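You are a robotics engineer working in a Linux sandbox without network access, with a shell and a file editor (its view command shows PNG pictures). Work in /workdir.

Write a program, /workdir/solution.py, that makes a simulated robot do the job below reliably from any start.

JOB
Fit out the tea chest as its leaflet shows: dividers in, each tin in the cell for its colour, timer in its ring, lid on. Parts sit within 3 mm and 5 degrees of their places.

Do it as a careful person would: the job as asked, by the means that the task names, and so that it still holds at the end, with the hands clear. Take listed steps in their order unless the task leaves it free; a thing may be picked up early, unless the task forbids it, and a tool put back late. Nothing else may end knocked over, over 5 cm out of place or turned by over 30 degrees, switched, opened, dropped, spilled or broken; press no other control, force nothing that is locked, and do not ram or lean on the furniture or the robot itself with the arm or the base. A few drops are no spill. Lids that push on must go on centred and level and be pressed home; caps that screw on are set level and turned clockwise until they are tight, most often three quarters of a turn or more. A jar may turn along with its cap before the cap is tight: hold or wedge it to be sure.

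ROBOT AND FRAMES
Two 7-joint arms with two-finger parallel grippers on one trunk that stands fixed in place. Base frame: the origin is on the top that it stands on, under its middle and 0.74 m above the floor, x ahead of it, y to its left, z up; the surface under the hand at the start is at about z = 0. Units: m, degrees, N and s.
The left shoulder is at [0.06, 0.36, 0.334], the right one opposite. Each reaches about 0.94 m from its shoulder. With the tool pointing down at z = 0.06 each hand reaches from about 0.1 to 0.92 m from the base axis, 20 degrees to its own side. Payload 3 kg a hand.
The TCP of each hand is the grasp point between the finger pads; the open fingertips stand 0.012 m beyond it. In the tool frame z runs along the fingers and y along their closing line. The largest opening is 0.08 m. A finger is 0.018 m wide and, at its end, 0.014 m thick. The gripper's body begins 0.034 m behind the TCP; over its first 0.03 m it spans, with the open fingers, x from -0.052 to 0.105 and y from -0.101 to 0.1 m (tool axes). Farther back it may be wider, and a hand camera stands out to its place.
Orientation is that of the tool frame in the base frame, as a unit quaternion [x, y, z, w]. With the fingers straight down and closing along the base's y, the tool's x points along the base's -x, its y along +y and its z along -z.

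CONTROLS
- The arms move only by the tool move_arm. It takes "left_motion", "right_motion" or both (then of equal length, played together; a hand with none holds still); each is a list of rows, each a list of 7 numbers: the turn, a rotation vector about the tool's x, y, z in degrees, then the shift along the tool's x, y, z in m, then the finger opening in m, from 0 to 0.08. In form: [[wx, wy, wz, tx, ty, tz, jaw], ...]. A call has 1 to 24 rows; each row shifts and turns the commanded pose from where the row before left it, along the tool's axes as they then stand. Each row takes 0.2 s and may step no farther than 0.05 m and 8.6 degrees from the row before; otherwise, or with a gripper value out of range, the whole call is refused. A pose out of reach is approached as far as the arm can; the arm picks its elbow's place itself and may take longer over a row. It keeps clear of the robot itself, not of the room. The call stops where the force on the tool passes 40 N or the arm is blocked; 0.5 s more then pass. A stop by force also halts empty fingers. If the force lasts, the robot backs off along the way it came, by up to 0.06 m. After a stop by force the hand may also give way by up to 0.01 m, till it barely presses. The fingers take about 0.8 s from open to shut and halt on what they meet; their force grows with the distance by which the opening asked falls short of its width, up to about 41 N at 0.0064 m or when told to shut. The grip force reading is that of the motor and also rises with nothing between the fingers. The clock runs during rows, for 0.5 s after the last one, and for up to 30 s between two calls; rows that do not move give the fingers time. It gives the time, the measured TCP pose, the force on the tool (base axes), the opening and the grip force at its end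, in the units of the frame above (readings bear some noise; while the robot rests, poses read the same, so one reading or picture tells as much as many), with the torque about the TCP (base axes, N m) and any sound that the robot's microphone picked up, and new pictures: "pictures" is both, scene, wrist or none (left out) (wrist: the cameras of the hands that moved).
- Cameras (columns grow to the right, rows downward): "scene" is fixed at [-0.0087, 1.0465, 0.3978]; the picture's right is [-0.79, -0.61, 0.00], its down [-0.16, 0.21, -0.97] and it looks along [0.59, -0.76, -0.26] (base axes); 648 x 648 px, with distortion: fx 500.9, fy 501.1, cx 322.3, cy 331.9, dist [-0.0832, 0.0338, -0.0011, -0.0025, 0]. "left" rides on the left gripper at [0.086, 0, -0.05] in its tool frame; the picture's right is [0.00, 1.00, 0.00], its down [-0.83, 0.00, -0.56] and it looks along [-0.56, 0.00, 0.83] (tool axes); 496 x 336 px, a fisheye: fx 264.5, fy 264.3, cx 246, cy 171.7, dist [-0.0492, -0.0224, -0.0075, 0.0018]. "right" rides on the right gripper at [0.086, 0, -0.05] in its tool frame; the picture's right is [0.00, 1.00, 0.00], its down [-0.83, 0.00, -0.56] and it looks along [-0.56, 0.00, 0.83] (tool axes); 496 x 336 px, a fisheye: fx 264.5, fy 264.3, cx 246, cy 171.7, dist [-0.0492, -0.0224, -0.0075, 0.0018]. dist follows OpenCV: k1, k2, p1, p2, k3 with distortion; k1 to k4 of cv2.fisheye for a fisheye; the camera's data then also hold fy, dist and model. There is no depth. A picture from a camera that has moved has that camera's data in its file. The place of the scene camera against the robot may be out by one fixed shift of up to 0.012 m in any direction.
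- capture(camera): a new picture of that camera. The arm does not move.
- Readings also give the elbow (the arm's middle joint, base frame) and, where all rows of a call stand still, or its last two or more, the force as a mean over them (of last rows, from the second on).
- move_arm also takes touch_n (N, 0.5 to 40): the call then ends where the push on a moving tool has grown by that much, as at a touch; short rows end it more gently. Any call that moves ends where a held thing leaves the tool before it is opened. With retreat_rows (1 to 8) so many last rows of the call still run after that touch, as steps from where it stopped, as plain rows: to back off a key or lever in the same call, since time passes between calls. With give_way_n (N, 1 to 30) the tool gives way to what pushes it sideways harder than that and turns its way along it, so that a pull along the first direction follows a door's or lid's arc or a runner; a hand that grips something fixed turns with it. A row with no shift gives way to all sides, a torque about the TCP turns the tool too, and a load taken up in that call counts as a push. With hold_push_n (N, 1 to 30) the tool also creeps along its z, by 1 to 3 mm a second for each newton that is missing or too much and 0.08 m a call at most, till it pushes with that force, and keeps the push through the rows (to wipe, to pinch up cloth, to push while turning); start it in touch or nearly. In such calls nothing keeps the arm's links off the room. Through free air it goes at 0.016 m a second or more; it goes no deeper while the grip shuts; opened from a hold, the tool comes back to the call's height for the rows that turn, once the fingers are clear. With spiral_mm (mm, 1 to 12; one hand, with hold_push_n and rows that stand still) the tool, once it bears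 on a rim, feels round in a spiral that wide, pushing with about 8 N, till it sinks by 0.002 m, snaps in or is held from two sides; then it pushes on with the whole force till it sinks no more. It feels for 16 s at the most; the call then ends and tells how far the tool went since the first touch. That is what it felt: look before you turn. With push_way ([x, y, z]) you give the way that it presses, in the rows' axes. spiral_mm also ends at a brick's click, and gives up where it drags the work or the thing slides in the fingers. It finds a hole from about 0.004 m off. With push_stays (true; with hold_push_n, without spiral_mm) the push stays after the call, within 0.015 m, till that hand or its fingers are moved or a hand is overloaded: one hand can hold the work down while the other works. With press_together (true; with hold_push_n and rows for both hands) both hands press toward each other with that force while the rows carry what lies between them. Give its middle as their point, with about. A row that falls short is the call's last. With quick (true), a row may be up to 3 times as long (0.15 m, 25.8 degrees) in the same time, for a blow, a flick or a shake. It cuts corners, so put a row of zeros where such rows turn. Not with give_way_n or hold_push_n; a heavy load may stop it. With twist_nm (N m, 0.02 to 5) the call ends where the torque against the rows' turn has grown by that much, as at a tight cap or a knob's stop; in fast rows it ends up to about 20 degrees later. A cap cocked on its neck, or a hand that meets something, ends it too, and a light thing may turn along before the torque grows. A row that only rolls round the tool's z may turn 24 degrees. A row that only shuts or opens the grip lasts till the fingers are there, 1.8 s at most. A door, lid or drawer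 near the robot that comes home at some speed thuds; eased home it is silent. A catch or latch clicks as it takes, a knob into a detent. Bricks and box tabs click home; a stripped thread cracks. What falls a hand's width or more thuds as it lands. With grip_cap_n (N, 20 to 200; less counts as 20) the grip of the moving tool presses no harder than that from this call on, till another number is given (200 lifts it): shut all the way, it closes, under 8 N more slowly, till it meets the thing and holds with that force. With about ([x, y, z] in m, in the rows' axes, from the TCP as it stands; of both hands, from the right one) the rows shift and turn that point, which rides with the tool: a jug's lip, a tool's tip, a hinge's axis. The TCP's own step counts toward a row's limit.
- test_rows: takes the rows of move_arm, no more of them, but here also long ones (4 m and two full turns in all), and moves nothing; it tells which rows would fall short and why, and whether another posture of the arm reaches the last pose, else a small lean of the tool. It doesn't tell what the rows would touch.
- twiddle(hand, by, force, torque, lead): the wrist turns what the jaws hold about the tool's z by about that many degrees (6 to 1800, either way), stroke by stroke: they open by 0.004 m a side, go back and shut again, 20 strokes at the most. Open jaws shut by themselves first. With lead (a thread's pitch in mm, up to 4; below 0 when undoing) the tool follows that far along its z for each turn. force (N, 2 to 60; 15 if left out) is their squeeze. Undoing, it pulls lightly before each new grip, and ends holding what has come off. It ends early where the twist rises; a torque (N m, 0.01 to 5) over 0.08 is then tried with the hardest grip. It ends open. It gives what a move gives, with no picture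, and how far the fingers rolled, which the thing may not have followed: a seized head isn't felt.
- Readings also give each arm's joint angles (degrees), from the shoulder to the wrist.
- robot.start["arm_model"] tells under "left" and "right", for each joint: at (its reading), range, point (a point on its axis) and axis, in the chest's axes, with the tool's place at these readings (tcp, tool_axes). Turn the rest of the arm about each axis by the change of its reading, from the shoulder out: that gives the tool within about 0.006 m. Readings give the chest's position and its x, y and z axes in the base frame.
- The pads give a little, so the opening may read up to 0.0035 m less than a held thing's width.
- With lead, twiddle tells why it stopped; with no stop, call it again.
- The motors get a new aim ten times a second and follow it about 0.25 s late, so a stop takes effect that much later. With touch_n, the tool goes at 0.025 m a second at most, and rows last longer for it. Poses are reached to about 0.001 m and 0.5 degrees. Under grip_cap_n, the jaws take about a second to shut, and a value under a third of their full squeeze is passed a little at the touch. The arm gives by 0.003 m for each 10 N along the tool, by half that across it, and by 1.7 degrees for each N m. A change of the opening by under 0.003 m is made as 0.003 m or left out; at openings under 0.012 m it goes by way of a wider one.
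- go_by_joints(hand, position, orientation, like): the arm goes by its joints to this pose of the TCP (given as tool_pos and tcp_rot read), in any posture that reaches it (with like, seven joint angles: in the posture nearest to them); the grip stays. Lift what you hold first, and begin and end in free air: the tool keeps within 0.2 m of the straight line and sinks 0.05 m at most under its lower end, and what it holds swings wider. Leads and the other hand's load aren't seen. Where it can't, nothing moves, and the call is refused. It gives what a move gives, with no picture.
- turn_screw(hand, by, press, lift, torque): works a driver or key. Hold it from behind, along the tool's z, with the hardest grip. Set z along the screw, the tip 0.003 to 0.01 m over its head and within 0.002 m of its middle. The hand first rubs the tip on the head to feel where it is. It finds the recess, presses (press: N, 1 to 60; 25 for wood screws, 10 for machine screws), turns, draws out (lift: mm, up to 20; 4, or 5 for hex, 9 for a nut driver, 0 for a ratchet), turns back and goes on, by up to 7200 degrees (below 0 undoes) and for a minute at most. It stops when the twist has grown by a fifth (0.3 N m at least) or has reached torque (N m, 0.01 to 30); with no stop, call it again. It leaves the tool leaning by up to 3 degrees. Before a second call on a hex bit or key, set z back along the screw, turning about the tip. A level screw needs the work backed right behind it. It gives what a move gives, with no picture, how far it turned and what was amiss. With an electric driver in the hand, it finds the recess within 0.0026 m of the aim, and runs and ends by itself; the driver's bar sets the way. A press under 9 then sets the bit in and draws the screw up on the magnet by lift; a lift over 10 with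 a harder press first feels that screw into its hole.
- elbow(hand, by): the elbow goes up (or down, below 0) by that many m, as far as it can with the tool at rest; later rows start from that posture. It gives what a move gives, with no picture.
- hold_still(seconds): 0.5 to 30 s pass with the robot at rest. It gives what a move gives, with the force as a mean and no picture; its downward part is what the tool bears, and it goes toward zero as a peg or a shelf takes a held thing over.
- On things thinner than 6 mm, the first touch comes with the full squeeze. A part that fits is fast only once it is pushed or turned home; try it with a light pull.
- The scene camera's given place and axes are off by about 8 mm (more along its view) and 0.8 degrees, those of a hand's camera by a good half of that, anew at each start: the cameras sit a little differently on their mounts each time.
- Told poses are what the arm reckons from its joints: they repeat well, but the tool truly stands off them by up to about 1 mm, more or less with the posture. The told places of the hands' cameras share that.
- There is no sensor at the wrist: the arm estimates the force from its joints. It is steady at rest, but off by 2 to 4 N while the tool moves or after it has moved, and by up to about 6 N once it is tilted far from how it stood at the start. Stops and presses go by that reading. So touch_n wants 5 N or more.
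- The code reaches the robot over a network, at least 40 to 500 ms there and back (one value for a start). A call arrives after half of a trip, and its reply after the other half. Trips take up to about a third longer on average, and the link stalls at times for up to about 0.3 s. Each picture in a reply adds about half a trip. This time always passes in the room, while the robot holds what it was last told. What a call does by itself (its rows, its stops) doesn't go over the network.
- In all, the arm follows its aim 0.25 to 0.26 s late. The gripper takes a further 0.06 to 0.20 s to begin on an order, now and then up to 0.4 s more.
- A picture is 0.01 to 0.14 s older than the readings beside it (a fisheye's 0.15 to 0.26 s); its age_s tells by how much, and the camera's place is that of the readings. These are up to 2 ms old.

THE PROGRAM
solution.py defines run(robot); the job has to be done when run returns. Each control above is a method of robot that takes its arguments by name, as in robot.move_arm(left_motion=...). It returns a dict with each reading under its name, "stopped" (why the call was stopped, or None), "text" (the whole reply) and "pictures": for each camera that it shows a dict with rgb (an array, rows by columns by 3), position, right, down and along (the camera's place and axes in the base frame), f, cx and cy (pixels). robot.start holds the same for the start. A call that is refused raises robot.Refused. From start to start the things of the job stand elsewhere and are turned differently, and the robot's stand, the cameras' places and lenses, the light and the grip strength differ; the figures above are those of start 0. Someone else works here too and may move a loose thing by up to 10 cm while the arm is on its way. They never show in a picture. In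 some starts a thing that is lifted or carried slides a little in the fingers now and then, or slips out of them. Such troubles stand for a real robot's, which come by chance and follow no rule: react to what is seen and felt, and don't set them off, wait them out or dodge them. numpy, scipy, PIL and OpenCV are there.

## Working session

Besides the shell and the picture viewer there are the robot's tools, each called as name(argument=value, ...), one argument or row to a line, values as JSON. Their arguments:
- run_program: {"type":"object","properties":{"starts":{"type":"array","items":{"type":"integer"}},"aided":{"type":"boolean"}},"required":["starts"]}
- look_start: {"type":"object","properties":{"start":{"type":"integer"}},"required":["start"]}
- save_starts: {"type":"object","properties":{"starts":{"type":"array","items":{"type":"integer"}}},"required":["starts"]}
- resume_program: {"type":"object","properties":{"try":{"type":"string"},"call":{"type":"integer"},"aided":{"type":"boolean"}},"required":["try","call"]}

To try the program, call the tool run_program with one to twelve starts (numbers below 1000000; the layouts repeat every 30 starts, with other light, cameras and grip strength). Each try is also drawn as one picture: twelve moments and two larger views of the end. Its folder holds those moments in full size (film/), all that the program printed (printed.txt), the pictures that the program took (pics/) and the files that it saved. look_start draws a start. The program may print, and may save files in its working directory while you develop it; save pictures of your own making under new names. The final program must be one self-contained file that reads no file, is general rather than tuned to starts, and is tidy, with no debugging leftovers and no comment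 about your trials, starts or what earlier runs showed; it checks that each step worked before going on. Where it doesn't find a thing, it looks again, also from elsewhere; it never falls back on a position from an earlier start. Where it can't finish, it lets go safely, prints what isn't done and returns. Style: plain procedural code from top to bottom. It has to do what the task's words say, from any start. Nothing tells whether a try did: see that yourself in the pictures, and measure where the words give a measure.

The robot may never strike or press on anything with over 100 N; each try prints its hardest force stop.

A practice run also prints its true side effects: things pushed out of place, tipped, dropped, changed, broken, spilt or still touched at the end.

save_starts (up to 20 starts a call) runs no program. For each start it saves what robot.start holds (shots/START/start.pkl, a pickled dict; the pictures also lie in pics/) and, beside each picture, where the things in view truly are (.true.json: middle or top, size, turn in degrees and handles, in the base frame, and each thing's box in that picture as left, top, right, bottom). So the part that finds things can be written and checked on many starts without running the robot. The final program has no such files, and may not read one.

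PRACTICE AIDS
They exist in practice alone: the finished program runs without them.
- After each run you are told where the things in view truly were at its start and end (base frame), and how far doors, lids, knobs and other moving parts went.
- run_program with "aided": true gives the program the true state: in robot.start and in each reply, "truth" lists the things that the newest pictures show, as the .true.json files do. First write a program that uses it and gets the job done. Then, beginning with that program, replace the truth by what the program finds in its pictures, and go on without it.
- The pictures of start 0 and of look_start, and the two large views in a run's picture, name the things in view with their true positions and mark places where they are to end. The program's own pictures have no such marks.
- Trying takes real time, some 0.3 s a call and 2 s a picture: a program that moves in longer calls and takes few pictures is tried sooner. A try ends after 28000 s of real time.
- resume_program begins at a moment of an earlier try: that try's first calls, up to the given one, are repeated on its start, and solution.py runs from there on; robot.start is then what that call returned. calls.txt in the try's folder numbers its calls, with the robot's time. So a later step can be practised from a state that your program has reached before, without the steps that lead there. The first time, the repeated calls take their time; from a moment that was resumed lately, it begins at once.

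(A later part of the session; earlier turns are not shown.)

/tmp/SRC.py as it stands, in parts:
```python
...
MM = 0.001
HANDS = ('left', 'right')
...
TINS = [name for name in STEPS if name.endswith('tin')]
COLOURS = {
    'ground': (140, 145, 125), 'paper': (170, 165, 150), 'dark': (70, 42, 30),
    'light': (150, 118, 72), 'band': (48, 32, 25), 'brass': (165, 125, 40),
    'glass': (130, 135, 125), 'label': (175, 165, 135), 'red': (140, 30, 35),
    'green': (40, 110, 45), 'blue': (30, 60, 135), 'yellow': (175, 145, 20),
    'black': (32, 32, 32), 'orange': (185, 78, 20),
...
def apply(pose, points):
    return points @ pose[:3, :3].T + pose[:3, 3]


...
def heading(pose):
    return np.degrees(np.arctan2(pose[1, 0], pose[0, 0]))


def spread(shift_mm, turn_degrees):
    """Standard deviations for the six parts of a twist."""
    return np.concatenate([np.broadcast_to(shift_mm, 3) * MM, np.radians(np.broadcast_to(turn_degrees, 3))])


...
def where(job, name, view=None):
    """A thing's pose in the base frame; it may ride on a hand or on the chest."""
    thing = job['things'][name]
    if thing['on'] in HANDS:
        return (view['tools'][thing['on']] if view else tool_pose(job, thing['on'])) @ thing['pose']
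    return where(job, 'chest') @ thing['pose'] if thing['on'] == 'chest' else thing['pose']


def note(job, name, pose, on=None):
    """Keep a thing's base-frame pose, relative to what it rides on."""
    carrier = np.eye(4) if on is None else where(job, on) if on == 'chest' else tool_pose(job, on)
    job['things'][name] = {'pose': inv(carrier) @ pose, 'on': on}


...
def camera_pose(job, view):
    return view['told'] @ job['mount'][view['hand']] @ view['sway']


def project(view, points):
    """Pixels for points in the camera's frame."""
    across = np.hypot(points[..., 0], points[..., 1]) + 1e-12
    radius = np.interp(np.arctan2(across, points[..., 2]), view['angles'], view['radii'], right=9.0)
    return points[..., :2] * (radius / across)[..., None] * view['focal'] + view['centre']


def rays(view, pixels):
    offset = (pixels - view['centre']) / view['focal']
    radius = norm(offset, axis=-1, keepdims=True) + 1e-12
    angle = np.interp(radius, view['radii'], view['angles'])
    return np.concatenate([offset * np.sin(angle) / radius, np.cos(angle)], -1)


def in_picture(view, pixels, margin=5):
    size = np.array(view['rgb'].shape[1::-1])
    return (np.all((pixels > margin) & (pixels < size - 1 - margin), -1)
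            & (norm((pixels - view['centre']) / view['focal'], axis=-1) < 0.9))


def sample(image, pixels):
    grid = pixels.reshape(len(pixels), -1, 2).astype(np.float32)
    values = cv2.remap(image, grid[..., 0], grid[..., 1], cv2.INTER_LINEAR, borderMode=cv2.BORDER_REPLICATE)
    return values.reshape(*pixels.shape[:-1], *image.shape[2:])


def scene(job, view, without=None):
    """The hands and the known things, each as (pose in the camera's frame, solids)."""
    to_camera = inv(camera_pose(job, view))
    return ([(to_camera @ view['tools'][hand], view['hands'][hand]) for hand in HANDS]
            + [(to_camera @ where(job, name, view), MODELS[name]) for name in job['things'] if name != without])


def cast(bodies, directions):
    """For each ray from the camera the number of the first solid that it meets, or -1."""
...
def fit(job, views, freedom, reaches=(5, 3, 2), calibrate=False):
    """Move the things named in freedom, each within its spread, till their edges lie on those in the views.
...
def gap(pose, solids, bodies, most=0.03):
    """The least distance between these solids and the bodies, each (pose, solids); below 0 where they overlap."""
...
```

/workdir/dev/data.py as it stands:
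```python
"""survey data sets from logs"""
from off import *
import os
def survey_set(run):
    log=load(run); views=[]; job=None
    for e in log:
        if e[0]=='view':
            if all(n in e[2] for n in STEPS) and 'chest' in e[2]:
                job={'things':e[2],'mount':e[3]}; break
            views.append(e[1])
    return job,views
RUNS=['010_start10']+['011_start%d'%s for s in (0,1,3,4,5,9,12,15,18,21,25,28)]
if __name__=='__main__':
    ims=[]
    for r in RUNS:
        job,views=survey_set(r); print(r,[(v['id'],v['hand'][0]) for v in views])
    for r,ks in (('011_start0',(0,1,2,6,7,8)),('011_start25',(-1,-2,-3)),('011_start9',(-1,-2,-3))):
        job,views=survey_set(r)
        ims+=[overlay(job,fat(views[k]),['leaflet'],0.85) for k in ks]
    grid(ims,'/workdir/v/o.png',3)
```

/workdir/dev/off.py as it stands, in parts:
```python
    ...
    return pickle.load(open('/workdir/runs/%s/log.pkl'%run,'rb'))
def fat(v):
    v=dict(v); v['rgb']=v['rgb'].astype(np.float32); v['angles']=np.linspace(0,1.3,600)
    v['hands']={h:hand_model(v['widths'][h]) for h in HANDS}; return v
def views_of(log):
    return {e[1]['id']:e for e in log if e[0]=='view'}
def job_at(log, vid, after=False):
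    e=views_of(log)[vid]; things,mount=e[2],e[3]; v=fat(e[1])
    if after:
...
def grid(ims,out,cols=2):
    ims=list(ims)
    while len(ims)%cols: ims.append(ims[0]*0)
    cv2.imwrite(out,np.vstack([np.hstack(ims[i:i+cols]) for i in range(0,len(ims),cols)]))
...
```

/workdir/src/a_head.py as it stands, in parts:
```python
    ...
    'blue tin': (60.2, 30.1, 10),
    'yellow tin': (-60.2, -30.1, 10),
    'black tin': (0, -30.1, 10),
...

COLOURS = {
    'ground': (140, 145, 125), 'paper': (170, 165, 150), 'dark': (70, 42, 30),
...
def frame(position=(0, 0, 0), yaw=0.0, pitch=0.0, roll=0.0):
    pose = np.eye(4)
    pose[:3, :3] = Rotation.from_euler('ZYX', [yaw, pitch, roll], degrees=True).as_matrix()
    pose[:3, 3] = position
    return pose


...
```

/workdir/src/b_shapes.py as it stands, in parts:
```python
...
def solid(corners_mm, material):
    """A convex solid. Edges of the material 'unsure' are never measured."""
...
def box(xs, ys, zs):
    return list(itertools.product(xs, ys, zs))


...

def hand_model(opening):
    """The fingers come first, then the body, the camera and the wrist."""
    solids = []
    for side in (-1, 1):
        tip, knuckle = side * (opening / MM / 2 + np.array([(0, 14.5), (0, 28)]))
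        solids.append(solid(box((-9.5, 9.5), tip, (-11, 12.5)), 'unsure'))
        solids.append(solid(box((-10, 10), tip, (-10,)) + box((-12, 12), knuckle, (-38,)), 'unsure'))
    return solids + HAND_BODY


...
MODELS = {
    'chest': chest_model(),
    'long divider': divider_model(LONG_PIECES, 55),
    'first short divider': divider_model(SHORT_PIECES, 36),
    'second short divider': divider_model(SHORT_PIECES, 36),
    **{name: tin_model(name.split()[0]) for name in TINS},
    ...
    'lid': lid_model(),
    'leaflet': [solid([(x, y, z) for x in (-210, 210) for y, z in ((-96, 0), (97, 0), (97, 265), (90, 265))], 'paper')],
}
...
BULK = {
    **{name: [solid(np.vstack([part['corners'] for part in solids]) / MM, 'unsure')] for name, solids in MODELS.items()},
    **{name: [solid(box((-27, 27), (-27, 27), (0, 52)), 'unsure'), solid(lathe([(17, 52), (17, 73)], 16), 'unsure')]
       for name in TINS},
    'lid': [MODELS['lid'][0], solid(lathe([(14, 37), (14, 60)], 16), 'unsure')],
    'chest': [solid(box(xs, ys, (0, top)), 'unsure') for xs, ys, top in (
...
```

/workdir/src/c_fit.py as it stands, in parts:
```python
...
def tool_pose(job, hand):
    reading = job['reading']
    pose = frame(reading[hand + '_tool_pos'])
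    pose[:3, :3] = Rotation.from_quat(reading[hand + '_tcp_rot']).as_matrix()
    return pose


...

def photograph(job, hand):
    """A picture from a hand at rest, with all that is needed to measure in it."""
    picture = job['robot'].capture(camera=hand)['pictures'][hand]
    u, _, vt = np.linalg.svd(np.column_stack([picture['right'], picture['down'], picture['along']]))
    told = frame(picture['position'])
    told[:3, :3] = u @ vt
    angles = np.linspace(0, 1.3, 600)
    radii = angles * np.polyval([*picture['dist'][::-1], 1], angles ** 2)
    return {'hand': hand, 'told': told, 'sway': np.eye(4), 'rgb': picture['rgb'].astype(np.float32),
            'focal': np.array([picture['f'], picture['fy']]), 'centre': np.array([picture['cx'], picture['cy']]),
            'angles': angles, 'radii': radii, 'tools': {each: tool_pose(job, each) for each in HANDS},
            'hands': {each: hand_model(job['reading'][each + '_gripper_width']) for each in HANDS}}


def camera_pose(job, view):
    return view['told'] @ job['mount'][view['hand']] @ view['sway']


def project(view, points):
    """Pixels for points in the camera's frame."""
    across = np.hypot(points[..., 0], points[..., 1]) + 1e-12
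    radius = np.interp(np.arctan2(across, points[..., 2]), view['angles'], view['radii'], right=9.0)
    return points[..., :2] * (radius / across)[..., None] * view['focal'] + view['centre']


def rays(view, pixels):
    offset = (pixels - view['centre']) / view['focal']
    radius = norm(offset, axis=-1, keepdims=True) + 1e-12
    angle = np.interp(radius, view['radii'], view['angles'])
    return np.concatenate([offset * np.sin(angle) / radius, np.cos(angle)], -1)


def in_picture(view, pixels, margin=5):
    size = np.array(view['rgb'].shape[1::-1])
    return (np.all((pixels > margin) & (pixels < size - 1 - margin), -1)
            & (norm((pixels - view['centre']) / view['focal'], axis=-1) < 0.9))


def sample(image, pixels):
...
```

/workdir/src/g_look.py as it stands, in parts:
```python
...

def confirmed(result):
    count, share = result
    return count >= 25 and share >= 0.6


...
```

View /workdir/v/o.png

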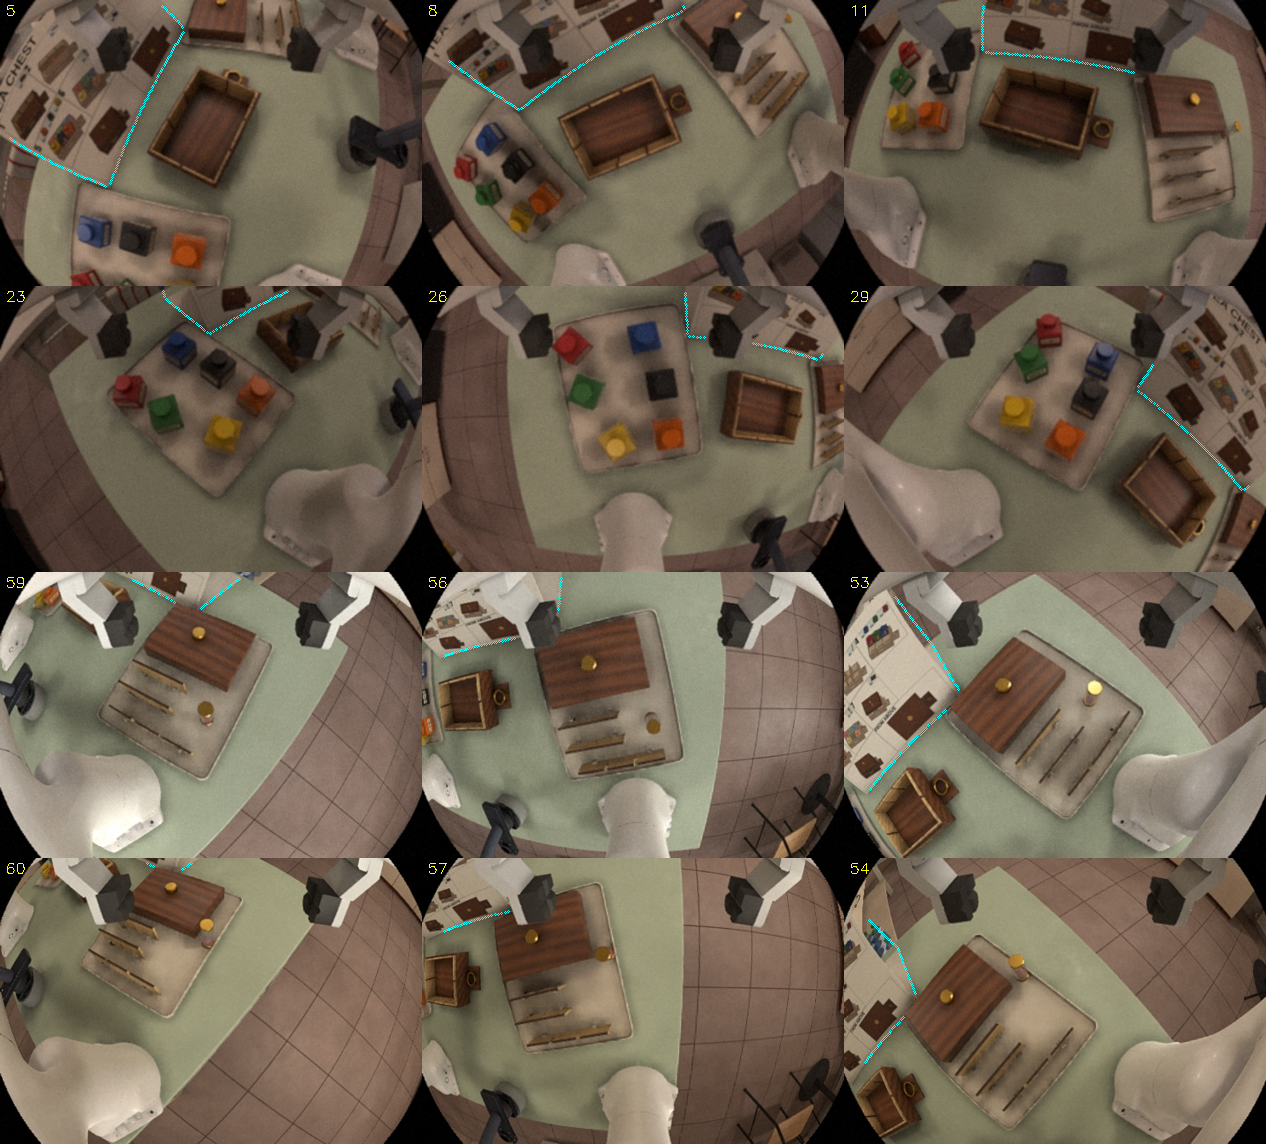

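```bash
cd /workdir/dev && cat > colours.py <<'P'
from data import *
def table_colour(job, views):
    found=[]
    for view in views:
        xs,ys=np.meshgrid(np.arange(0.15,0.5,0.005),np.arange(-0.25,0.3,0.005))
        pixels=project(view,apply(inv(camera_pose(job,view)),np.stack([xs,ys,0*xs],-1).reshape(-1,3)))
        found.append(sample(view['rgb'],pixels[in_picture(view,pixels)]))
    found=np.vstack(found); green=(found[:,1]+5)/(found[:,0]+5)
    low,high=np.percentile(green,(70,92))
    return np.median(found[(green>=low)&(green<=high)],0)
out={}
for r in RUNS:
    job,views=survey_set(r); views=[fat(v) for v in views]
    for hand in HANDS:
        vs=[v for v in views if v['hand']==hand]; ref=table_colour(job,vs[:3]); print(r,hand,ref,end=' | ')
        for v in vs[:3]+vs[-3:]:
            px=np.stack(np.meshgrid(np.arange(0,496,3.),np.arange(0,336,3.)),-1)
            bodies=scene(job,v); names=np.array([('lid' if False else p['material']) for _,s in bodies for p in s]+['ground'])
            owner=np.array([n for n,(_,s) in zip(['hand']*2+list(job['things']),bodies) for p in s]+['-'])
            met=cast(bodies,rays(v,px).reshape(-1,3)).reshape(px.shape[:2]); m=names[met]; o=owner[met]
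            same=np.ones(m.shape,bool)
            for d in ((0,1),(0,-1),(1,0),(-1,0)): same&=(np.roll(m,d,(0,1))==m)|(m=='light')&False
            same|=(m=='light')&('divider' in '')
            ok=in_picture(v,px)&same
            col=sample(v['rgb'],px)/ref*np.array(COLOURS['ground'])
            for mm,oo in set(zip(m[ok],o[ok])):
                key=mm+('/'+oo.split()[-1] if mm in('dark','light','brass') else '')
                out.setdefault(key,[]).append(col[ok&(m==mm)&(o==oo)])
    print()
pickle.dump(out,open('/tmp/colours.pkl','wb'))
for k in sorted(out):
    c=np.vstack(out[k]); l=np.log(c+8); f=np.column_stack([l[:,0]-l[:,1],l[:,1]-l[:,2],l.mean(1)])
    q=np.percentile(f,(5,25,50,75,95),axis=0)
    print('%-14s %6d'%(k,len(c)),np.median(c,0).round(0),' rg',q[:,0].round(2),' gb',q[:,1].round(2),' L',q[:,2].round(1))
P
python colours.py
```

```text
010_start10 left [124.259766 124.53906  106.67969 ] | 010_start10 right [119.16699 120.87891 104.02051] | 
011_start0 left [116.788574 110.00635   88.5     ] | 011_start0 right [111.30664 114.8125   95.29785] | 
011_start1 left [131.06445 131.15039 113.09375] | 011_start1 right [136.05957  134.4248   117.586914] | 
011_start3 left [117.46875  122.796875  98.97656 ] | 011_start3 right [113.53125 116.42969  92.22656] | 
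011_start4 left [114.859375 121.95508  105.9375  ] | 011_start4 right [107.50781 116.87695 100.25195] | 
011_start5 left [141.27539 143.70312 120.0918 ] | 011_start5 right [137.     146.0625 125.3125] | 
011_start9 left [115.740234 112.59375   87.      ] | 011_start9 right [113.36377 110.03125  84.76807] | 
011_start12 left [100.11328 109.78125  95.37109] | 011_start12 right [106.421875 116.       101.59375 ] | 
011_start15 left [112.88281 121.13672 104.     ] | 011_start15 right [127.30078  133.625    111.270996] | 
011_start18 left [133.41406  135.08008  110.595215] | 011_start18 right [131.0752   139.0625   115.927246] | 
011_start21 left [129.93164 128.23438 106.47266] | 011_start21 right [113.24805  116.49609   98.098145] | 
011_start25 left [132.14258 131.59912 109.13721] | 011_start25 right [134.55273 138.2832  114.63281] | 
011_start28 left [147.46875 151.70703 130.75293] | 011_start28 right [152.80713 149.95752 123.77246] | 
black            7318 [38. 36. 35.]  rg [0.01 0.04 0.06 0.08 0.14]  gb [-0.03  0.    0.03  0.06  0.13]  L [3.3 3.6 3.8 4.  4.4]
blue             5070 [ 44.  61. 102.]  rg [-0.39 -0.32 -0.26 -0.18 -0.07]  gb [-0.57 -0.51 -0.48 -0.41 -0.26]  L [3.8 4.1 4.3 4.5 4.8]
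brass/lid         708 [181. 138.  62.]  rg [-0.    0.21  0.25  0.28  0.3 ]  gb [0.24 0.66 0.75 0.79 0.87]  L [4.4 4.5 4.8 5.2 5.6]
brass/timer       535 [162. 120.  52.]  rg [-0.    0.24  0.27  0.28  0.31]  gb [0.15 0.69 0.77 0.8  0.88]  L [4.4 4.5 4.7 5.1 5.6]
dark/chest      71663 [75. 50. 37.]  rg [0.22 0.32 0.37 0.4  0.45]  gb [0.13 0.2  0.25 0.3  0.4 ]  L [3.6 3.9 4.1 4.3 4.5]
dark/lid        60129 [107.  75.  60.]  rg [0.22 0.27 0.32 0.37 0.41]  gb [0.11 0.15 0.2  0.24 0.31]  L [3.9 4.3 4.5 4.6 4.7]
glass             539 [126. 105. 101.]  rg [-0.06  0.03  0.2   0.28  0.35]  gb [-0.04  0.    0.04  0.08  0.12]  L [4.5 4.7 4.8 4.9 5. ]
green            5845 [48. 81. 46.]  rg [-0.57 -0.51 -0.47 -0.41 -0.31]  gb [0.38 0.47 0.51 0.55 0.63]  L [3.8 4.  4.2 4.3 4.5]
ground         1673203 [135. 134. 118.]  rg [-0.05 -0.03 -0.02  0.08  0.19]  gb [0.04 0.08 0.12 0.14 0.16]  L [4.4 4.7 4.9 5.  5.2]
light/chest     13670 [90. 66. 40.]  rg [0.22 0.26 0.28 0.3  0.35]  gb [0.34 0.4  0.43 0.48 0.57]  L [3.7 4.1 4.3 4.4 4.7]
light/divider    2180 [111.  87.  59.]  rg [0.18 0.21 0.22 0.24 0.26]  gb [0.28 0.33 0.35 0.38 0.42]  L [4.3 4.4 4.5 4.6 4.8]
orange           8708 [155.  75.  26.]  rg [0.53 0.66 0.69 0.71 0.76]  gb [0.4  0.75 0.89 1.01 1.24]  L [3.9 4.2 4.3 4.5 4.7]
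paper          173075 [144. 135. 124.]  rg [0.01 0.05 0.07 0.17 0.42]  gb [0.01 0.07 0.09 0.17 0.31]  L [3.8 4.4 5.  5.1 5.3]
red              4312 [120.  40.  37.]  rg [0.52 0.86 0.98 1.07 1.19]  gb [-0.01  0.03  0.06  0.09  0.16]  L [3.7 4.  4.2 4.3 4.7]
unsure         160777 [104.  97.  91.]  rg [-0.03  0.02  0.04  0.07  0.17]  gb [-0.03  0.02  0.05  0.08  0.15]  L [3.6 4.  4.7 5.  5.3]
yellow           6896 [152. 118.  26.]  rg [0.2  0.22 0.24 0.25 0.27]  gb [0.9  1.16 1.3  1.42 1.64]  L [4.1 4.3 4.5 4.6 4.8]
```

```bash
cd /workdir && python - <<'P'
s=open('src/a_head.py').read()
a=s.index('COLOURS = {'); b=s.index('}\n',a)+2
s=s[:a]+'''# The materials' colours, once a picture is balanced on the table's own ('ground').
COLOURS = {
    'ground': (140, 145, 125), 'paper': (165, 155, 141), 'floor': (112, 91, 83), 'dark': (80, 54, 41),
    'light': (120, 92, 60), 'brass': (170, 129, 56), 'red': (120, 40, 37), 'green': (48, 81, 46),
    'blue': (44, 61, 102), 'yellow': (152, 118, 26), 'black': (38, 36, 35), 'orange': (155, 75, 26),
}
'''+s[b:]
open('src/a_head.py','w').write(s)
s=open('src/b_shapes.py').read()
s=s.replace("'band'","'dark'").replace("'label'","'paper'").replace("'glass'","'paper'")
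open('src/b_shapes.py','w').write(s)
s=open('src/c_fit.py').read()
a=s.index('def photograph'); b=s.index('def camera_pose')
s=s[:a]+'''def photograph(job, hand):
    """A picture from a hand at rest, with all that is needed to measure in it."""
    picture = job['robot'].capture(camera=hand)['pictures'][hand]
    u, _, vt = np.linalg.svd(np.column_stack([picture['right'], picture['down'], picture['along']]))
    told = frame(picture['position'])
    told[:3, :3] = u @ vt
    angles = np.linspace(0, 1.3, 600)
    radii = angles * np.polyval([*picture['dist'][::-1], 1], angles ** 2)
    view = {'hand': hand, 'told': told, 'sway': np.eye(4), 'rgb': picture['rgb'].astype(np.float32),
            'focal': np.array([picture['f'], picture['fy']]), 'centre': np.array([picture['cx'], picture['cy']]),
            'angles': angles, 'radii': radii, 'tools': {each: tool_pose(job, each) for each in HANDS},
            'hands': {each: hand_model(job['reading'][each + '_gripper_width']) for each in HANDS}}
    return develop(job, view)


def develop(job, view):
    """Balance the colours, and give each pixel its odds of showing each material."""
    if view['hand'] not in job['balance']:
        table = np.mgrid[0.15:0.5:0.005, -0.25:0.3:0.005, 0:1].reshape(3, -1).T
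        pixels = project(view, apply(inv(camera_pose(job, view)), table))
        colours = sample(view['rgb'], pixels[in_picture(view, pixels)])
        greenest = colours[np.argsort(tints(colours)[:, 0])][len(colours) // 12:len(colours) // 3]
        job['balance'][view['hand']] = np.float32(COLOURS['ground']) / np.median(greenest, 0)
    view['rgb'] = view['rgb'] * job['balance'][view['hand']]
    seen, known = tints(cv2.GaussianBlur(view['rgb'], (0, 0), 0.6)), tints(np.float32(list(COLOURS.values())))
    widths = 0.035 + 0.11 * norm(known[:, :2] - tints(np.float32([150, 145, 132]))[:2], axis=1)
    odds = np.stack([(1 + norm((seen - tint) / np.float32([width, width, 0.4]), axis=2) ** 2 / 6) ** -4.5 / width
                     for tint, width in zip(known, widths)])
    view['odds'] = dict(zip(COLOURS, odds / odds.sum(0)))
    return view


def tints(rgb):
    """Red against green, green against blue, and brightness."""
    return np.log(rgb + 8) @ np.float32([[1, 0, 1 / 3], [-1, 1, 1 / 3], [0, -1, 1 / 3]])


'''+s[b:]
open('src/c_fit.py','w').write(s)
s=open('dev/off.py').read()
s=s.replace("""    v['hands']={h:hand_model(v['widths'][h]) for h in HANDS}; return v""","""    v['hands']={h:hand_model(v['widths'][h]) for h in HANDS}
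    if job is not None:
        if v.get('balanced'): job['balance'][v['hand']]=np.float32([1,1,1])
        develop(job,v)
    return v""").replace("def fat(v):","def fat(v,job=None):")
open('dev/off.py','w').write(s)
P
cd dev && cat > /tmp/a.py <<'P'
import sys; sys.path.insert(0,'/workdir/dev')
from data import *
PAL={'ground':(150,200,150),'paper':(255,255,255),'floor':(170,170,220),'dark':(0,40,110),'light':(60,170,220),'brass':(255,0,255),'red':(0,0,255),'green':(0,160,0),'blue':(255,60,0),'yellow':(0,255,255),'black':(0,0,0),'orange':(0,120,255)}
def show(v):
    im=sum(v['odds'][k][...,None]*np.array(c) for k,c in PAL.items()).astype(np.uint8); return np.ascontiguousarray(im[::-1,::-1])
ims=[]
for r,ks in (('011_start0',(0,7,-1)),('011_start28',(3,8,-2)),('011_start9',(9,6,-1))):
    job,views=survey_set(r); job['balance']={}
    t=time.time(); views=[fat(v,job) for v in views]; print(job['balance'],(time.time()-t)/len(views))
    ims+=[cv2.resize(show(views[k]),None,fx=.87,fy=.87,interpolation=cv2.INTER_AREA) for k in ks]
grid(ims,'/workdir/v/o.png',3)
P
python /tmp/a.py
```

```text
{'left': array([1.1321708, 1.2453033, 1.3337779], dtype=float32), 'right': array([1.155514 , 1.1631988, 1.2003001], dtype=float32)} 0.09663689136505127
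{'left': array([0.95017797, 0.95800966, 0.9576251 ], dtype=float32), 'right': array([0.9390434, 0.992321 , 1.036538 ], dtype=float32)} 0.07948676745096843
{'left': array([1.1836488, 1.2608696, 1.4022787], dtype=float32), 'right': array([1.2507852, 1.3371518, 1.4944891], dtype=float32)} 0.08099208937750922
```

View /workdir/v/o.png

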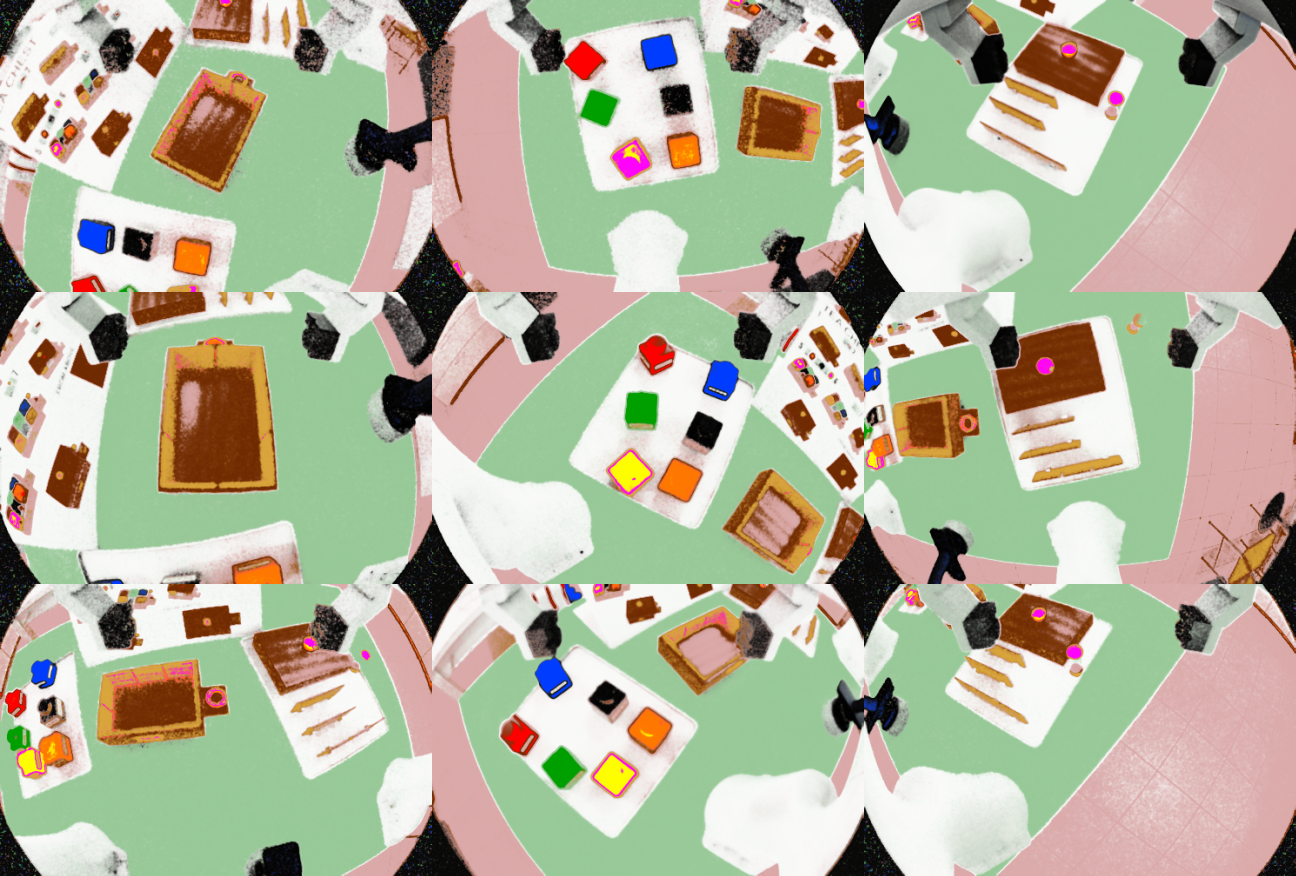

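```bash
cd /workdir && sed -i "s/solid(lathe(\[(11.5, 6), (11.5, 64)\]), 'paper')/solid(lathe([(11.5, 6), (11.5, 64)]), 'ground')/" src/b_shapes.py && cat > src/d_search.py <<'P'
# ---------------------------------------------------------- finding things

CELL = 0.003
TABLE = np.moveaxis(np.mgrid[0.03:0.76:CELL, -0.72:0.8:CELL], 0, -1)
STANDING = spread((4, 4, 0.7), (0.3, 0.3, 4))
TILTED = spread((4, 4, 3), (4, 4, 5))


def looks(name):
    """The materials that a thing's pixels are taken for; glare makes yellow and brass alike."""
    if name in ('timer', 'yellow tin'):
        return ['brass', 'yellow']
    return [name.split()[0]] if name in TINS else {'lid': ['dark'], 'leaflet': ['paper']}.get(name, ['dark', 'light'])


def attitudes(name):
    """The ways a thing can rest on a top, each with the turn after which it looks the same."""
    if 'divider' in name:
        return [(np.eye(4), 180), (frame((0, 0.025, 0.002), roll=90), 360)]
    if name in TINS:
        return [(np.eye(4), 90), (frame((0, 0.036, 0.027), roll=90), 360)]
    if name == 'timer':
        return [(np.eye(4), 1), (frame((0, 0.035, 0.013), roll=90), 180)]
    return [(np.eye(4), 180 if name == 'lid' else 360)]


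def evidence(job, view, name):
    """For each pixel the odds of the thing's colours, and how far no known thing accounts for the pixel."""
    height, width = view['rgb'].shape[:2]
    pixels = np.moveaxis(np.mgrid[0:height:2, 0:width:2][::-1], 0, -1) + 0.5
    bodies = scene(job, view, without=name)
    materials = np.array(['unsure' if solids is MODELS['leaflet'] else part['material'] for _, solids in bodies for part in solids] + [''])
    shown = materials[cast(bodies, rays(view, pixels).reshape(-1, 3))].reshape(pixels.shape[:2])
    free = cv2.erode(np.float32(in_picture(view, pixels) & ~np.isin(shown, ['unsure', *looks(name)])), np.ones((3, 3)))
    free, shown = (each.repeat(2, 0).repeat(2, 1)[:height, :width] for each in (free, shown))
    free = free * (1 - sum(odds * (shown == material) for material, odds in view['odds'].items()))
    return np.float32(np.dstack([free * sum(view['odds'][material] for material in looks(name)), free]))


def hull(job, views, images, level):
    """How surely each place over the table, at this height, has a thing's colours in all views."""
    total = 0
    for view, image in zip(views, images):
        pixels = project(view, apply(inv(camera_pose(job, view)), np.dstack([TABLE, np.full(TABLE.shape[:2], level)])))
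        total = total + cv2.remap(image, np.float32(pixels), None, cv2.INTER_LINEAR)
    return np.float32((total[..., 0] / np.maximum(total[..., 1], 1.5)) ** 2)


def candidates(job, views, images, name, attitude, symmetry):
    """The poses in this attitude at which the thing fills its hull best: (score, pose), the best first."""
    solids = [part for part in MODELS[name] if part['material'] in looks(name)]
    corners = apply(attitude, np.vstack([part['corners'] for part in solids]))
    half = int(norm(corners[:, :2], axis=1).max() / CELL) + 6
    plane = np.moveaxis(np.mgrid[-half:half + 1, -half:half + 1], 0, -1) * CELL
    levels = np.linspace(0.002, corners[:, 2].max() - 0.002, 5 if corners[:, 2].max() > 0.01 else 1)
    layers = []
    for level in levels:
        points = apply(inv(attitude), np.dstack([plane, np.full(plane.shape[:2], level)]))
        inside = np.float32(np.any([np.all(points @ part['planes'][:, :3].T + part['planes'][:, 3] < 0.0005, -1) for part in solids], 0))
        shell = cv2.dilate(inside, np.ones((9, 9))) - cv2.dilate(inside, np.ones((3, 3)))
        if inside.any():
            layers.append((hull(job, views, images, level + 0.002), inside / inside.sum() - shell / shell.sum()))
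    yaws = np.linspace(0, symmetry, int(symmetry * half / 110) + 1, endpoint=False)
    scores = np.array([sum(cv2.filter2D(filled, -1, cv2.warpAffine(shape, cv2.getRotationMatrix2D((half, half), yaw, 1), shape.shape))
                           for filled, shape in layers) for yaw in yaws]) / len(layers)
    found = []
    for _ in range(4):
        k, i, j = np.unravel_index(np.argmax(scores), scores.shape)
        found.append((scores[k, i, j], frame((*TABLE[i, j], 0.002), yaws[k]) @ attitude))
        alike = np.abs((yaws - yaws[k] + symmetry / 2) % symmetry - symmetry / 2) < 20
        scores[alike, max(0, i - 6):i + 7, max(0, j - 6):j + 7] = 0
    return found
P
cat > dev/tsearch.py <<'P'
from data import *
def sym_err(name,T,Q):
    d=inv(Q)@T; s=90 if name in TINS else 360 if name in('chest','leaflet') else 180
    return norm(d[:2,3])*1000, 0 if name=='timer' else abs((heading(d)+s/2)%s-s/2)
for r in RUNS[int(sys.argv[1]):int(sys.argv[2])]:
    ref,views=survey_set(r); job={'things':{},'mount':dict.fromkeys(HANDS,np.eye(4)),'balance':{}}
    views=[fat(v,job) for v in views]; L=[v for v in views if v['hand']=='left']; R=[v for v in views if v['hand']=='right']
    print(r)
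    for name in ['chest','leaflet',*TINS,'lid','long divider','first short divider','timer']:
        vs=L[:3] if name in('chest','leaflet') else L[-3:] if name in TINS else R[-3:]
        t=time.time(); ims=[evidence(job,v,name) for v in vs]; out=[]
        for a,(att,sym) in enumerate(attitudes(name)):
            c=candidates(job,vs,ims,name,att,sym)
            out.append(' '.join('%.2f(%.0f,%.0f)'%(s,*min(sym_err(name,T,ref['things'][n]['pose']) for n in ([name] if 'short' not in name else ['first short divider','second short divider']))) for s,T in c[:4 if a==0 else 1]))
        print('  %-8s %.1fs'%(name[:8],time.time()-t),' | '.join(out))
        job['things'][name]=ref['things'][name]
        if name=='leaflet': job['mount']=ref['mount']
P
cd dev && python tsearch.py 0 3
```

```text
010_start10
  chest    5.7s 0.41(5,1) 0.41(5,180) 0.26(35,1) 0.25(35,180)
  leaflet  10.3s 0.14(98,173) 0.14(159,178) 0.13(26,172) 0.13(179,178)
  red tin  3.6s 0.52(5,9) 0.50(4,15) 0.49(5,33) 0.30(23,33) | 0.57(25,6)
  green ti 3.5s 0.64(2,0) 0.61(2,24) 0.61(2,24) 0.35(23,30) | 0.69(25,2)
  blue tin 3.7s 0.57(8,1) 0.54(8,23) 0.53(10,25) 0.32(28,41) | 0.59(22,0)
  yellow t 3.5s 0.62(7,0) 0.57(10,24) 0.56(10,24) 0.32(28,0) | 0.68(25,2)
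  black ti 3.7s 0.42(9,3) 0.41(9,27) 0.41(9,21) 0.23(13,15) | 0.45(21,4)
  orange t 3.6s 0.45(5,12) 0.44(5,12) 0.42(5,36) 0.21(16,24) | 0.45(27,4)
  lid      3.0s 0.41(2,3) 0.36(22,2) 0.35(44,0) 0.35(42,80)
  long div 2.9s 0.52(6,0) 0.48(16,0) 0.45(28,0) 0.41(83,0) | 0.12(96,2)
  first sh 2.3s 0.59(0,2) 0.47(26,2) 0.45(22,2) 0.36(47,2) | 0.18(39,8)
  timer    1.5s 0.31(2,0) 0.04(42,0) 0.01(36,0) 0.01(545,0) | 0.04(49,0)
011_start0
  chest    5.7s 0.39(1,0) 0.38(1,179) 0.23(25,2) 0.23(24,179)
  leaflet  10.2s 0.16(86,174) 0.15(160,172) 0.15(70,178) 0.14(107,178)
  red tin  3.4s 0.55(6,1) 0.52(6,23) 0.51(6,25) 0.29(17,23) | 0.59(22,0)
  green ti 3.5s 0.68(4,2) 0.64(4,22) 0.64(4,26) 0.30(18,34) | 0.70(23,0)
  blue tin 3.6s 0.60(6,1) 0.56(5,23) 0.56(6,25) 0.34(27,19) | 0.64(22,1)
  yellow t 3.4s 0.71(2,2) 0.68(1,22) 0.67(1,26) 0.33(20,32) | 0.72(26,1)
  black ti 3.6s 0.46(6,8) 0.45(6,16) 0.45(6,32) 0.23(453,14) | 0.45(25,6)
  orange t 3.4s 0.47(1,8) 0.45(1,16) 0.45(1,32) 0.23(22,2) | 0.50(28,4)
  lid      2.9s 0.56(2,1) 0.41(21,1) 0.40(3,23) 0.39(23,1)
  long div 3.2s 0.34(74,0) 0.34(59,0) 0.33(51,0) 0.33(94,0) | 0.11(101,3)
  first sh 2.4s 0.50(0,1) 0.46(4,1) 0.40(22,1) 0.40(25,1) | 0.15(40,8)
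  timer    1.5s 0.22(0,0) 0.04(39,0) 0.01(550,0) 0.01(43,0) | 0.04(71,0)
011_start1
  chest    5.4s 0.38(3,0) 0.36(2,179) 0.22(34,179) 0.22(27,0)
  leaflet  10.0s 0.17(393,53) 0.17(396,53) 0.17(391,53) 0.17(399,54)
  red tin  3.7s 0.43(7,2) 0.41(4,26) 0.40(4,22) 0.29(15,2) | 0.48(27,0)
  green ti 3.5s 0.70(1,6) 0.66(1,18) 0.64(1,30) 0.32(21,36) | 0.73(27,2)
  blue tin 3.5s 0.58(9,1) 0.54(8,25) 0.53(9,23) 0.33(29,41) | 0.61(24,9)
  yellow t 3.4s 0.70(1,0) 0.65(1,24) 0.65(1,24) 0.32(22,30) | 0.72(25,0)
  black ti 3.3s 0.39(5,3) 0.37(5,21) 0.37(5,27) 0.21(26,9) | 0.43(25,6)
  orange t 3.5s 0.55(7,2) 0.52(2,26) 0.51(2,22) 0.28(16,2) | 0.58(25,2)
  lid      3.0s 0.51(4,1) 0.40(23,1) 0.38(19,21) 0.37(26,1)
  long div 2.9s 0.38(124,1) 0.38(112,1) 0.38(101,1) 0.34(1,1) | 0.16(655,59)
  first sh 2.3s 0.55(1,1) 0.45(21,1) 0.42(22,1) 0.38(1,1) | 0.24(632,57)
  timer    1.7s 0.27(2,0) 0.04(54,0) 0.01(39,0) 0.01(36,0) | 0.04(18,0)
```

```bash
cd /workdir/dev && cat > /tmp/a.py <<'P'
import sys; sys.path.insert(0,'/workdir/dev')
from data import *
ims=[]
for r,ks in (('011_start28',(0,2,9,11)),('011_start5',(0,11))):
    job,views=survey_set(r); job['balance']={}
    views=[fat(v,job) for v in views]
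    for k in ks:
        v=views[k]; s,u=np.mgrid[340:-20:-1,-230:230].astype(float); a=np.radians(35)
        P=np.dstack([u,-96+s*np.sin(a),s*np.cos(a)])*MM
        px=project(v,apply(inv(camera_pose(job,v))@where(job,'leaflet'),P))
        im=np.clip(cv2.remap(v['rgb'],np.float32(px),None,cv2.INTER_LINEAR)[...,::-1]*1.2,0,255).astype(np.uint8).copy()
        for g in range(-200,201,50): cv2.line(im,(g+230,0),(g+230,360),(255,255,0),1)
        for g in range(0,301,50): cv2.line(im,(0,340-g),(460,340-g),(255,255,0),1)
        ims.append(im)
grid(ims,'/workdir/v/o.png',3)
P
python /tmp/a.py
```

```text
(no output)
```

View /workdir/v/o.png

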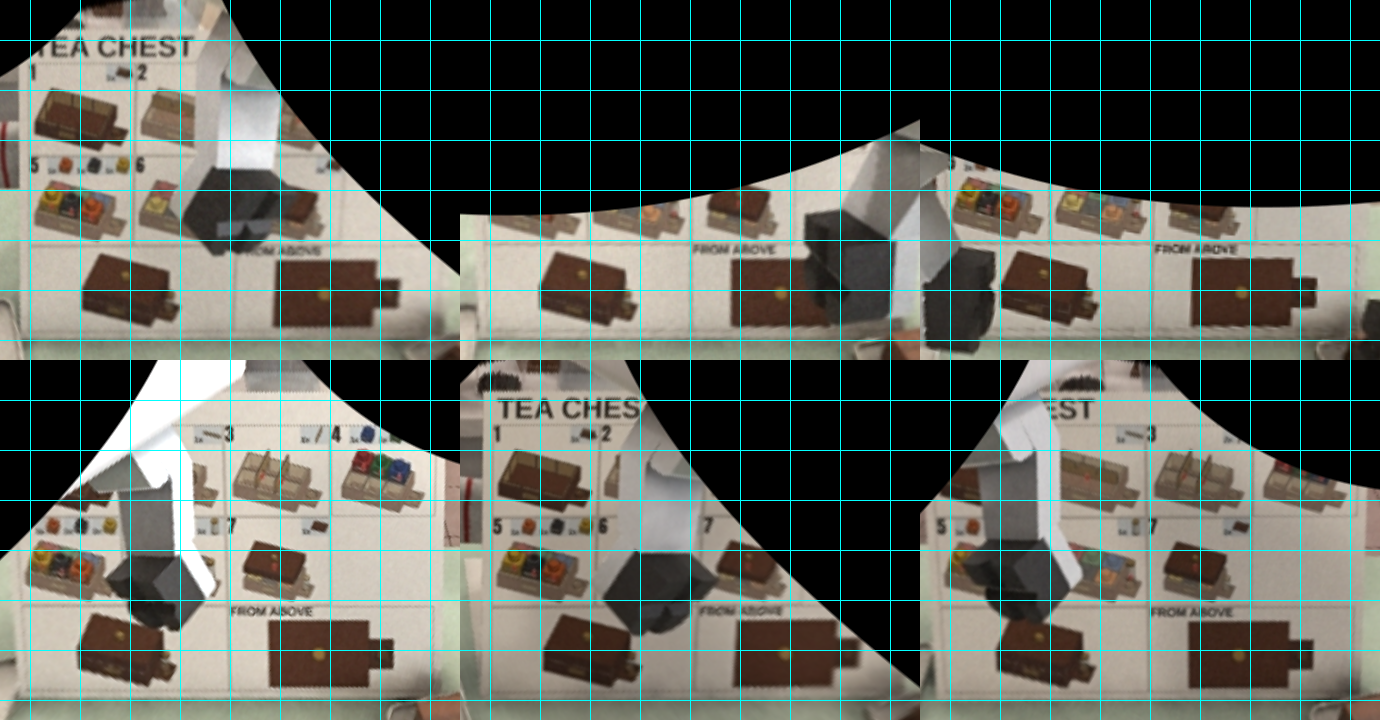

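```bash
cd /workdir && python - <<'P'
s=open('src/b_shapes.py').read()
s=s.replace('''def hand_model(opening):''','''def leaflet_model():
    """A leaning board with its two large dark prints, given by their corners across and up the board."""
    prints = (box((41, 140), (13, 80)), [(-149, 28), (-135, 85), (-67, 72), (-62, 44), (-80, 14)])
    return [solid([(x, y, z) for x in (-210, 210) for y, z in ((-96, 0), (97, 0), (97, 265), (90, 265))], 'paper'),
            *(solid([(x, y + 0.575 * up, 0.819 * up) for x, up in corners for y in (-96.5, -93)], 'dark') for corners in prints)]


def hand_model(opening):''')
a=s.index("    'leaflet': [solid("); b=s.index('\n',a)
s=s[:a]+"    'leaflet': leaflet_model(),"+s[b:]
open('src/b_shapes.py','w').write(s)
s=open('src/d_search.py').read()
s=s.replace("""return [name.split()[0]] if name in TINS else {'lid': ['dark'], 'leaflet': ['paper']}.get(name, ['dark', 'light'])""","""return [name.split()[0]] if name in TINS else ['dark'] if name in ('lid', 'leaflet') else ['dark', 'light']""")
a=s.index('    yaws = np.linspace(0, symmetry')
s=s[:a]+'''    filled = np.argwhere(sum(layer[0] for layer in layers) > 0.1 * len(layers))
    if not len(filled):
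        return []
    window = tuple(slice(max(0, low - half), high + half) for low, high in zip(filled.min(0), filled.max(0)))
    yaws = np.linspace(0, symmetry, int(symmetry * half / 110) + 1, endpoint=False)
    scores = np.array([sum(cv2.filter2D(layer[window], -1, cv2.warpAffine(shape, cv2.getRotationMatrix2D((half, half), yaw, 1), shape.shape))
                           for layer, shape in layers) for yaw in yaws]) / len(layers)
    places, found = np.dstack([TABLE[window], np.full(scores.shape[1:], 0.002)]), []
    while len(found) < 5 and scores.max() > max(0.05, 0.4 * found[0][0] if found else 0):
        k, i, j = np.unravel_index(np.argmax(scores), scores.shape)
        pose = frame(places[i, j], yaws[k])
        found.append((scores[k, i, j], pose @ attitude))
        near = np.all(np.abs(apply(inv(pose), places)[..., :2]) < 0.012 + 0.35 * np.abs(corners[:, :2]).max(0), -1)
        for alike in np.flatnonzero(np.abs((yaws - yaws[k] + symmetry / 2) % symmetry - symmetry / 2) < 20):
            scores[alike][near] = 0
    return [pose for _, pose in found]


def confirmed(result):
    count, share = result
    return count >= 25 and share >= 0.55


def best_fit(job, views, name, poses, loose, reaches=(9, 6, 3, 2)):
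    """Fit a thing from each of these poses and keep the fit that the pictures bear out best."""
    thing, best = job['things'][name], (-np.inf, (0, 0), job['things'][name]['pose'])
    for pose in poses:
        thing['pose'] = pose
        count, share = fit(job, views, {name: loose}, reaches)[name]
        if count * (share - 0.5) > best[0]:
            best = (count * (share - 0.5), (count, share), thing['pose'])
    thing['pose'] = best[2]
    return best[1]


def search(job, views, name):
    """Find a thing anywhere on the table in these views. Tells whether it is there; else it is forgotten."""
    job['things'].pop(name, None)
    images = [evidence(job, view, name) for view in views]
    others = [(where(job, other), BULK[other]) for other in job['things']]
    for attitude, symmetry in attitudes(name):
        poses = [pose for pose in candidates(job, views, images, name, attitude, symmetry) if gap(pose, BULK[name], others) > -0.012]
        note(job, name, np.eye(4))
        if confirmed(best_fit(job, views, name, poses, TILTED if name in TINS else spread((8, 8, 2), (0.5, 0.5, 5)))):
            return True
        del job['things'][name]
    return False
'''
open('src/d_search.py','w').write(s)
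s=open('src/g_look.py').read()
s=s.replace("""STANDING = spread((4, 4, 0.7), (0.3, 0.3, 4))
TILTED = spread((4, 4, 3), (4, 4, 5))
""","")
a=s.index('def confirmed'); b=s.index('def survey')
s=s[:a]+s[b:]
open('src/g_look.py','w').write(s)
P
cat > dev/tsearch.py <<'P'
from data import *
import off
def sym_err(name,T,Q):
    d=inv(Q)@T; s=90 if name in TINS else 360 if name in('chest','leaflet') else 180
    return norm(d[:3,3])*1000, 0 if name=='timer' else abs((heading(d)+s/2)%s-s/2), np.degrees(np.arccos(min(1,d[2,2])))
res=[]
_b=off.best_fit
def bf(*a,**k):
    r=_b(*a,**k); res.append(r); return r
off.best_fit=bf
for r in RUNS[int(sys.argv[1]):int(sys.argv[2])]:
    ref,views=survey_set(r); job={'things':{},'mount':dict.fromkeys(HANDS,np.eye(4)),'balance':{}}
    views=[fat(v,job) for v in views]; L=[v for v in views if v['hand']=='left']; R=[v for v in views if v['hand']=='right']
    line=r[4:]; t=time.time()
    for name in ['chest','leaflet',*TINS,'lid','long divider','first short divider','second short divider','timer']:
        vs=L[:3] if name in('chest','leaflet') else L[-3:] if name in TINS else R[-3:]
        ok=search(job,vs,name)
        if ok:
            e=min(sym_err(name,where(job,name),ref['things'][n]['pose']) for n in ([name] if 'short' not in name else ['first short divider','second short divider']))
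            line+=' %s%s %.2f'%(name[:3],'' if e[0]<2.5 and e[1]<2 and e[2]<3 else '(%.0f,%.0f,%.0f)'%e,res[-1][1])
        else: line+=' %s:NO%s'%(name[:3],[(int(a),round(float(b),2)) for a,b in res[-2:]])
        if name=='chest': job['mount']=ref['mount']; job['things'][name]=ref['things'][name]
    print(line,'%.0fs'%(time.time()-t),flush=True)
P
cd dev && (OMP_NUM_THREADS=1 python tsearch.py 0 7 > /tmp/1.txt & OMP_NUM_THREADS=1 python tsearch.py 7 13 > /tmp/2.txt; wait; cat /tmp/1.txt /tmp/2.txt)
```

```text
Traceback (most recent call last):
  File "/workdir/dev/tsearch.py", line 1, in <module>
    from data import *
  File "/workdir/dev/data.py", line 2, in <module>
    from off import *
  File "/workdir/dev/off.py", line 5, in <module>
    exec(compile(src,'SRC','exec'),globals())
    ~~~~^^^^^^^^^^^^^^^^^^^^^^^^^^^^^^^^^^^^^
  File "SRC", line 204, in <module>
  File "SRC", line 175, in leaflet_model
TypeError: box() missing 1 required positional argument: 'zs'
Traceback (most recent call last):
  File "/workdir/dev/tsearch.py", line 1, in <module>
    from data import *
  File "/workdir/dev/data.py", line 2, in <module>
    from off import *
  File "/workdir/dev/off.py", line 5, in <module>
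    exec(compile(src,'SRC','exec'),globals())
    ~~~~^^^^^^^^^^^^^^^^^^^^^^^^^^^^^^^^^^^^^
  File "SRC", line 204, in <module>
  File "SRC", line 175, in leaflet_model
TypeError: box() missing 1 required positional argument: 'zs'
```

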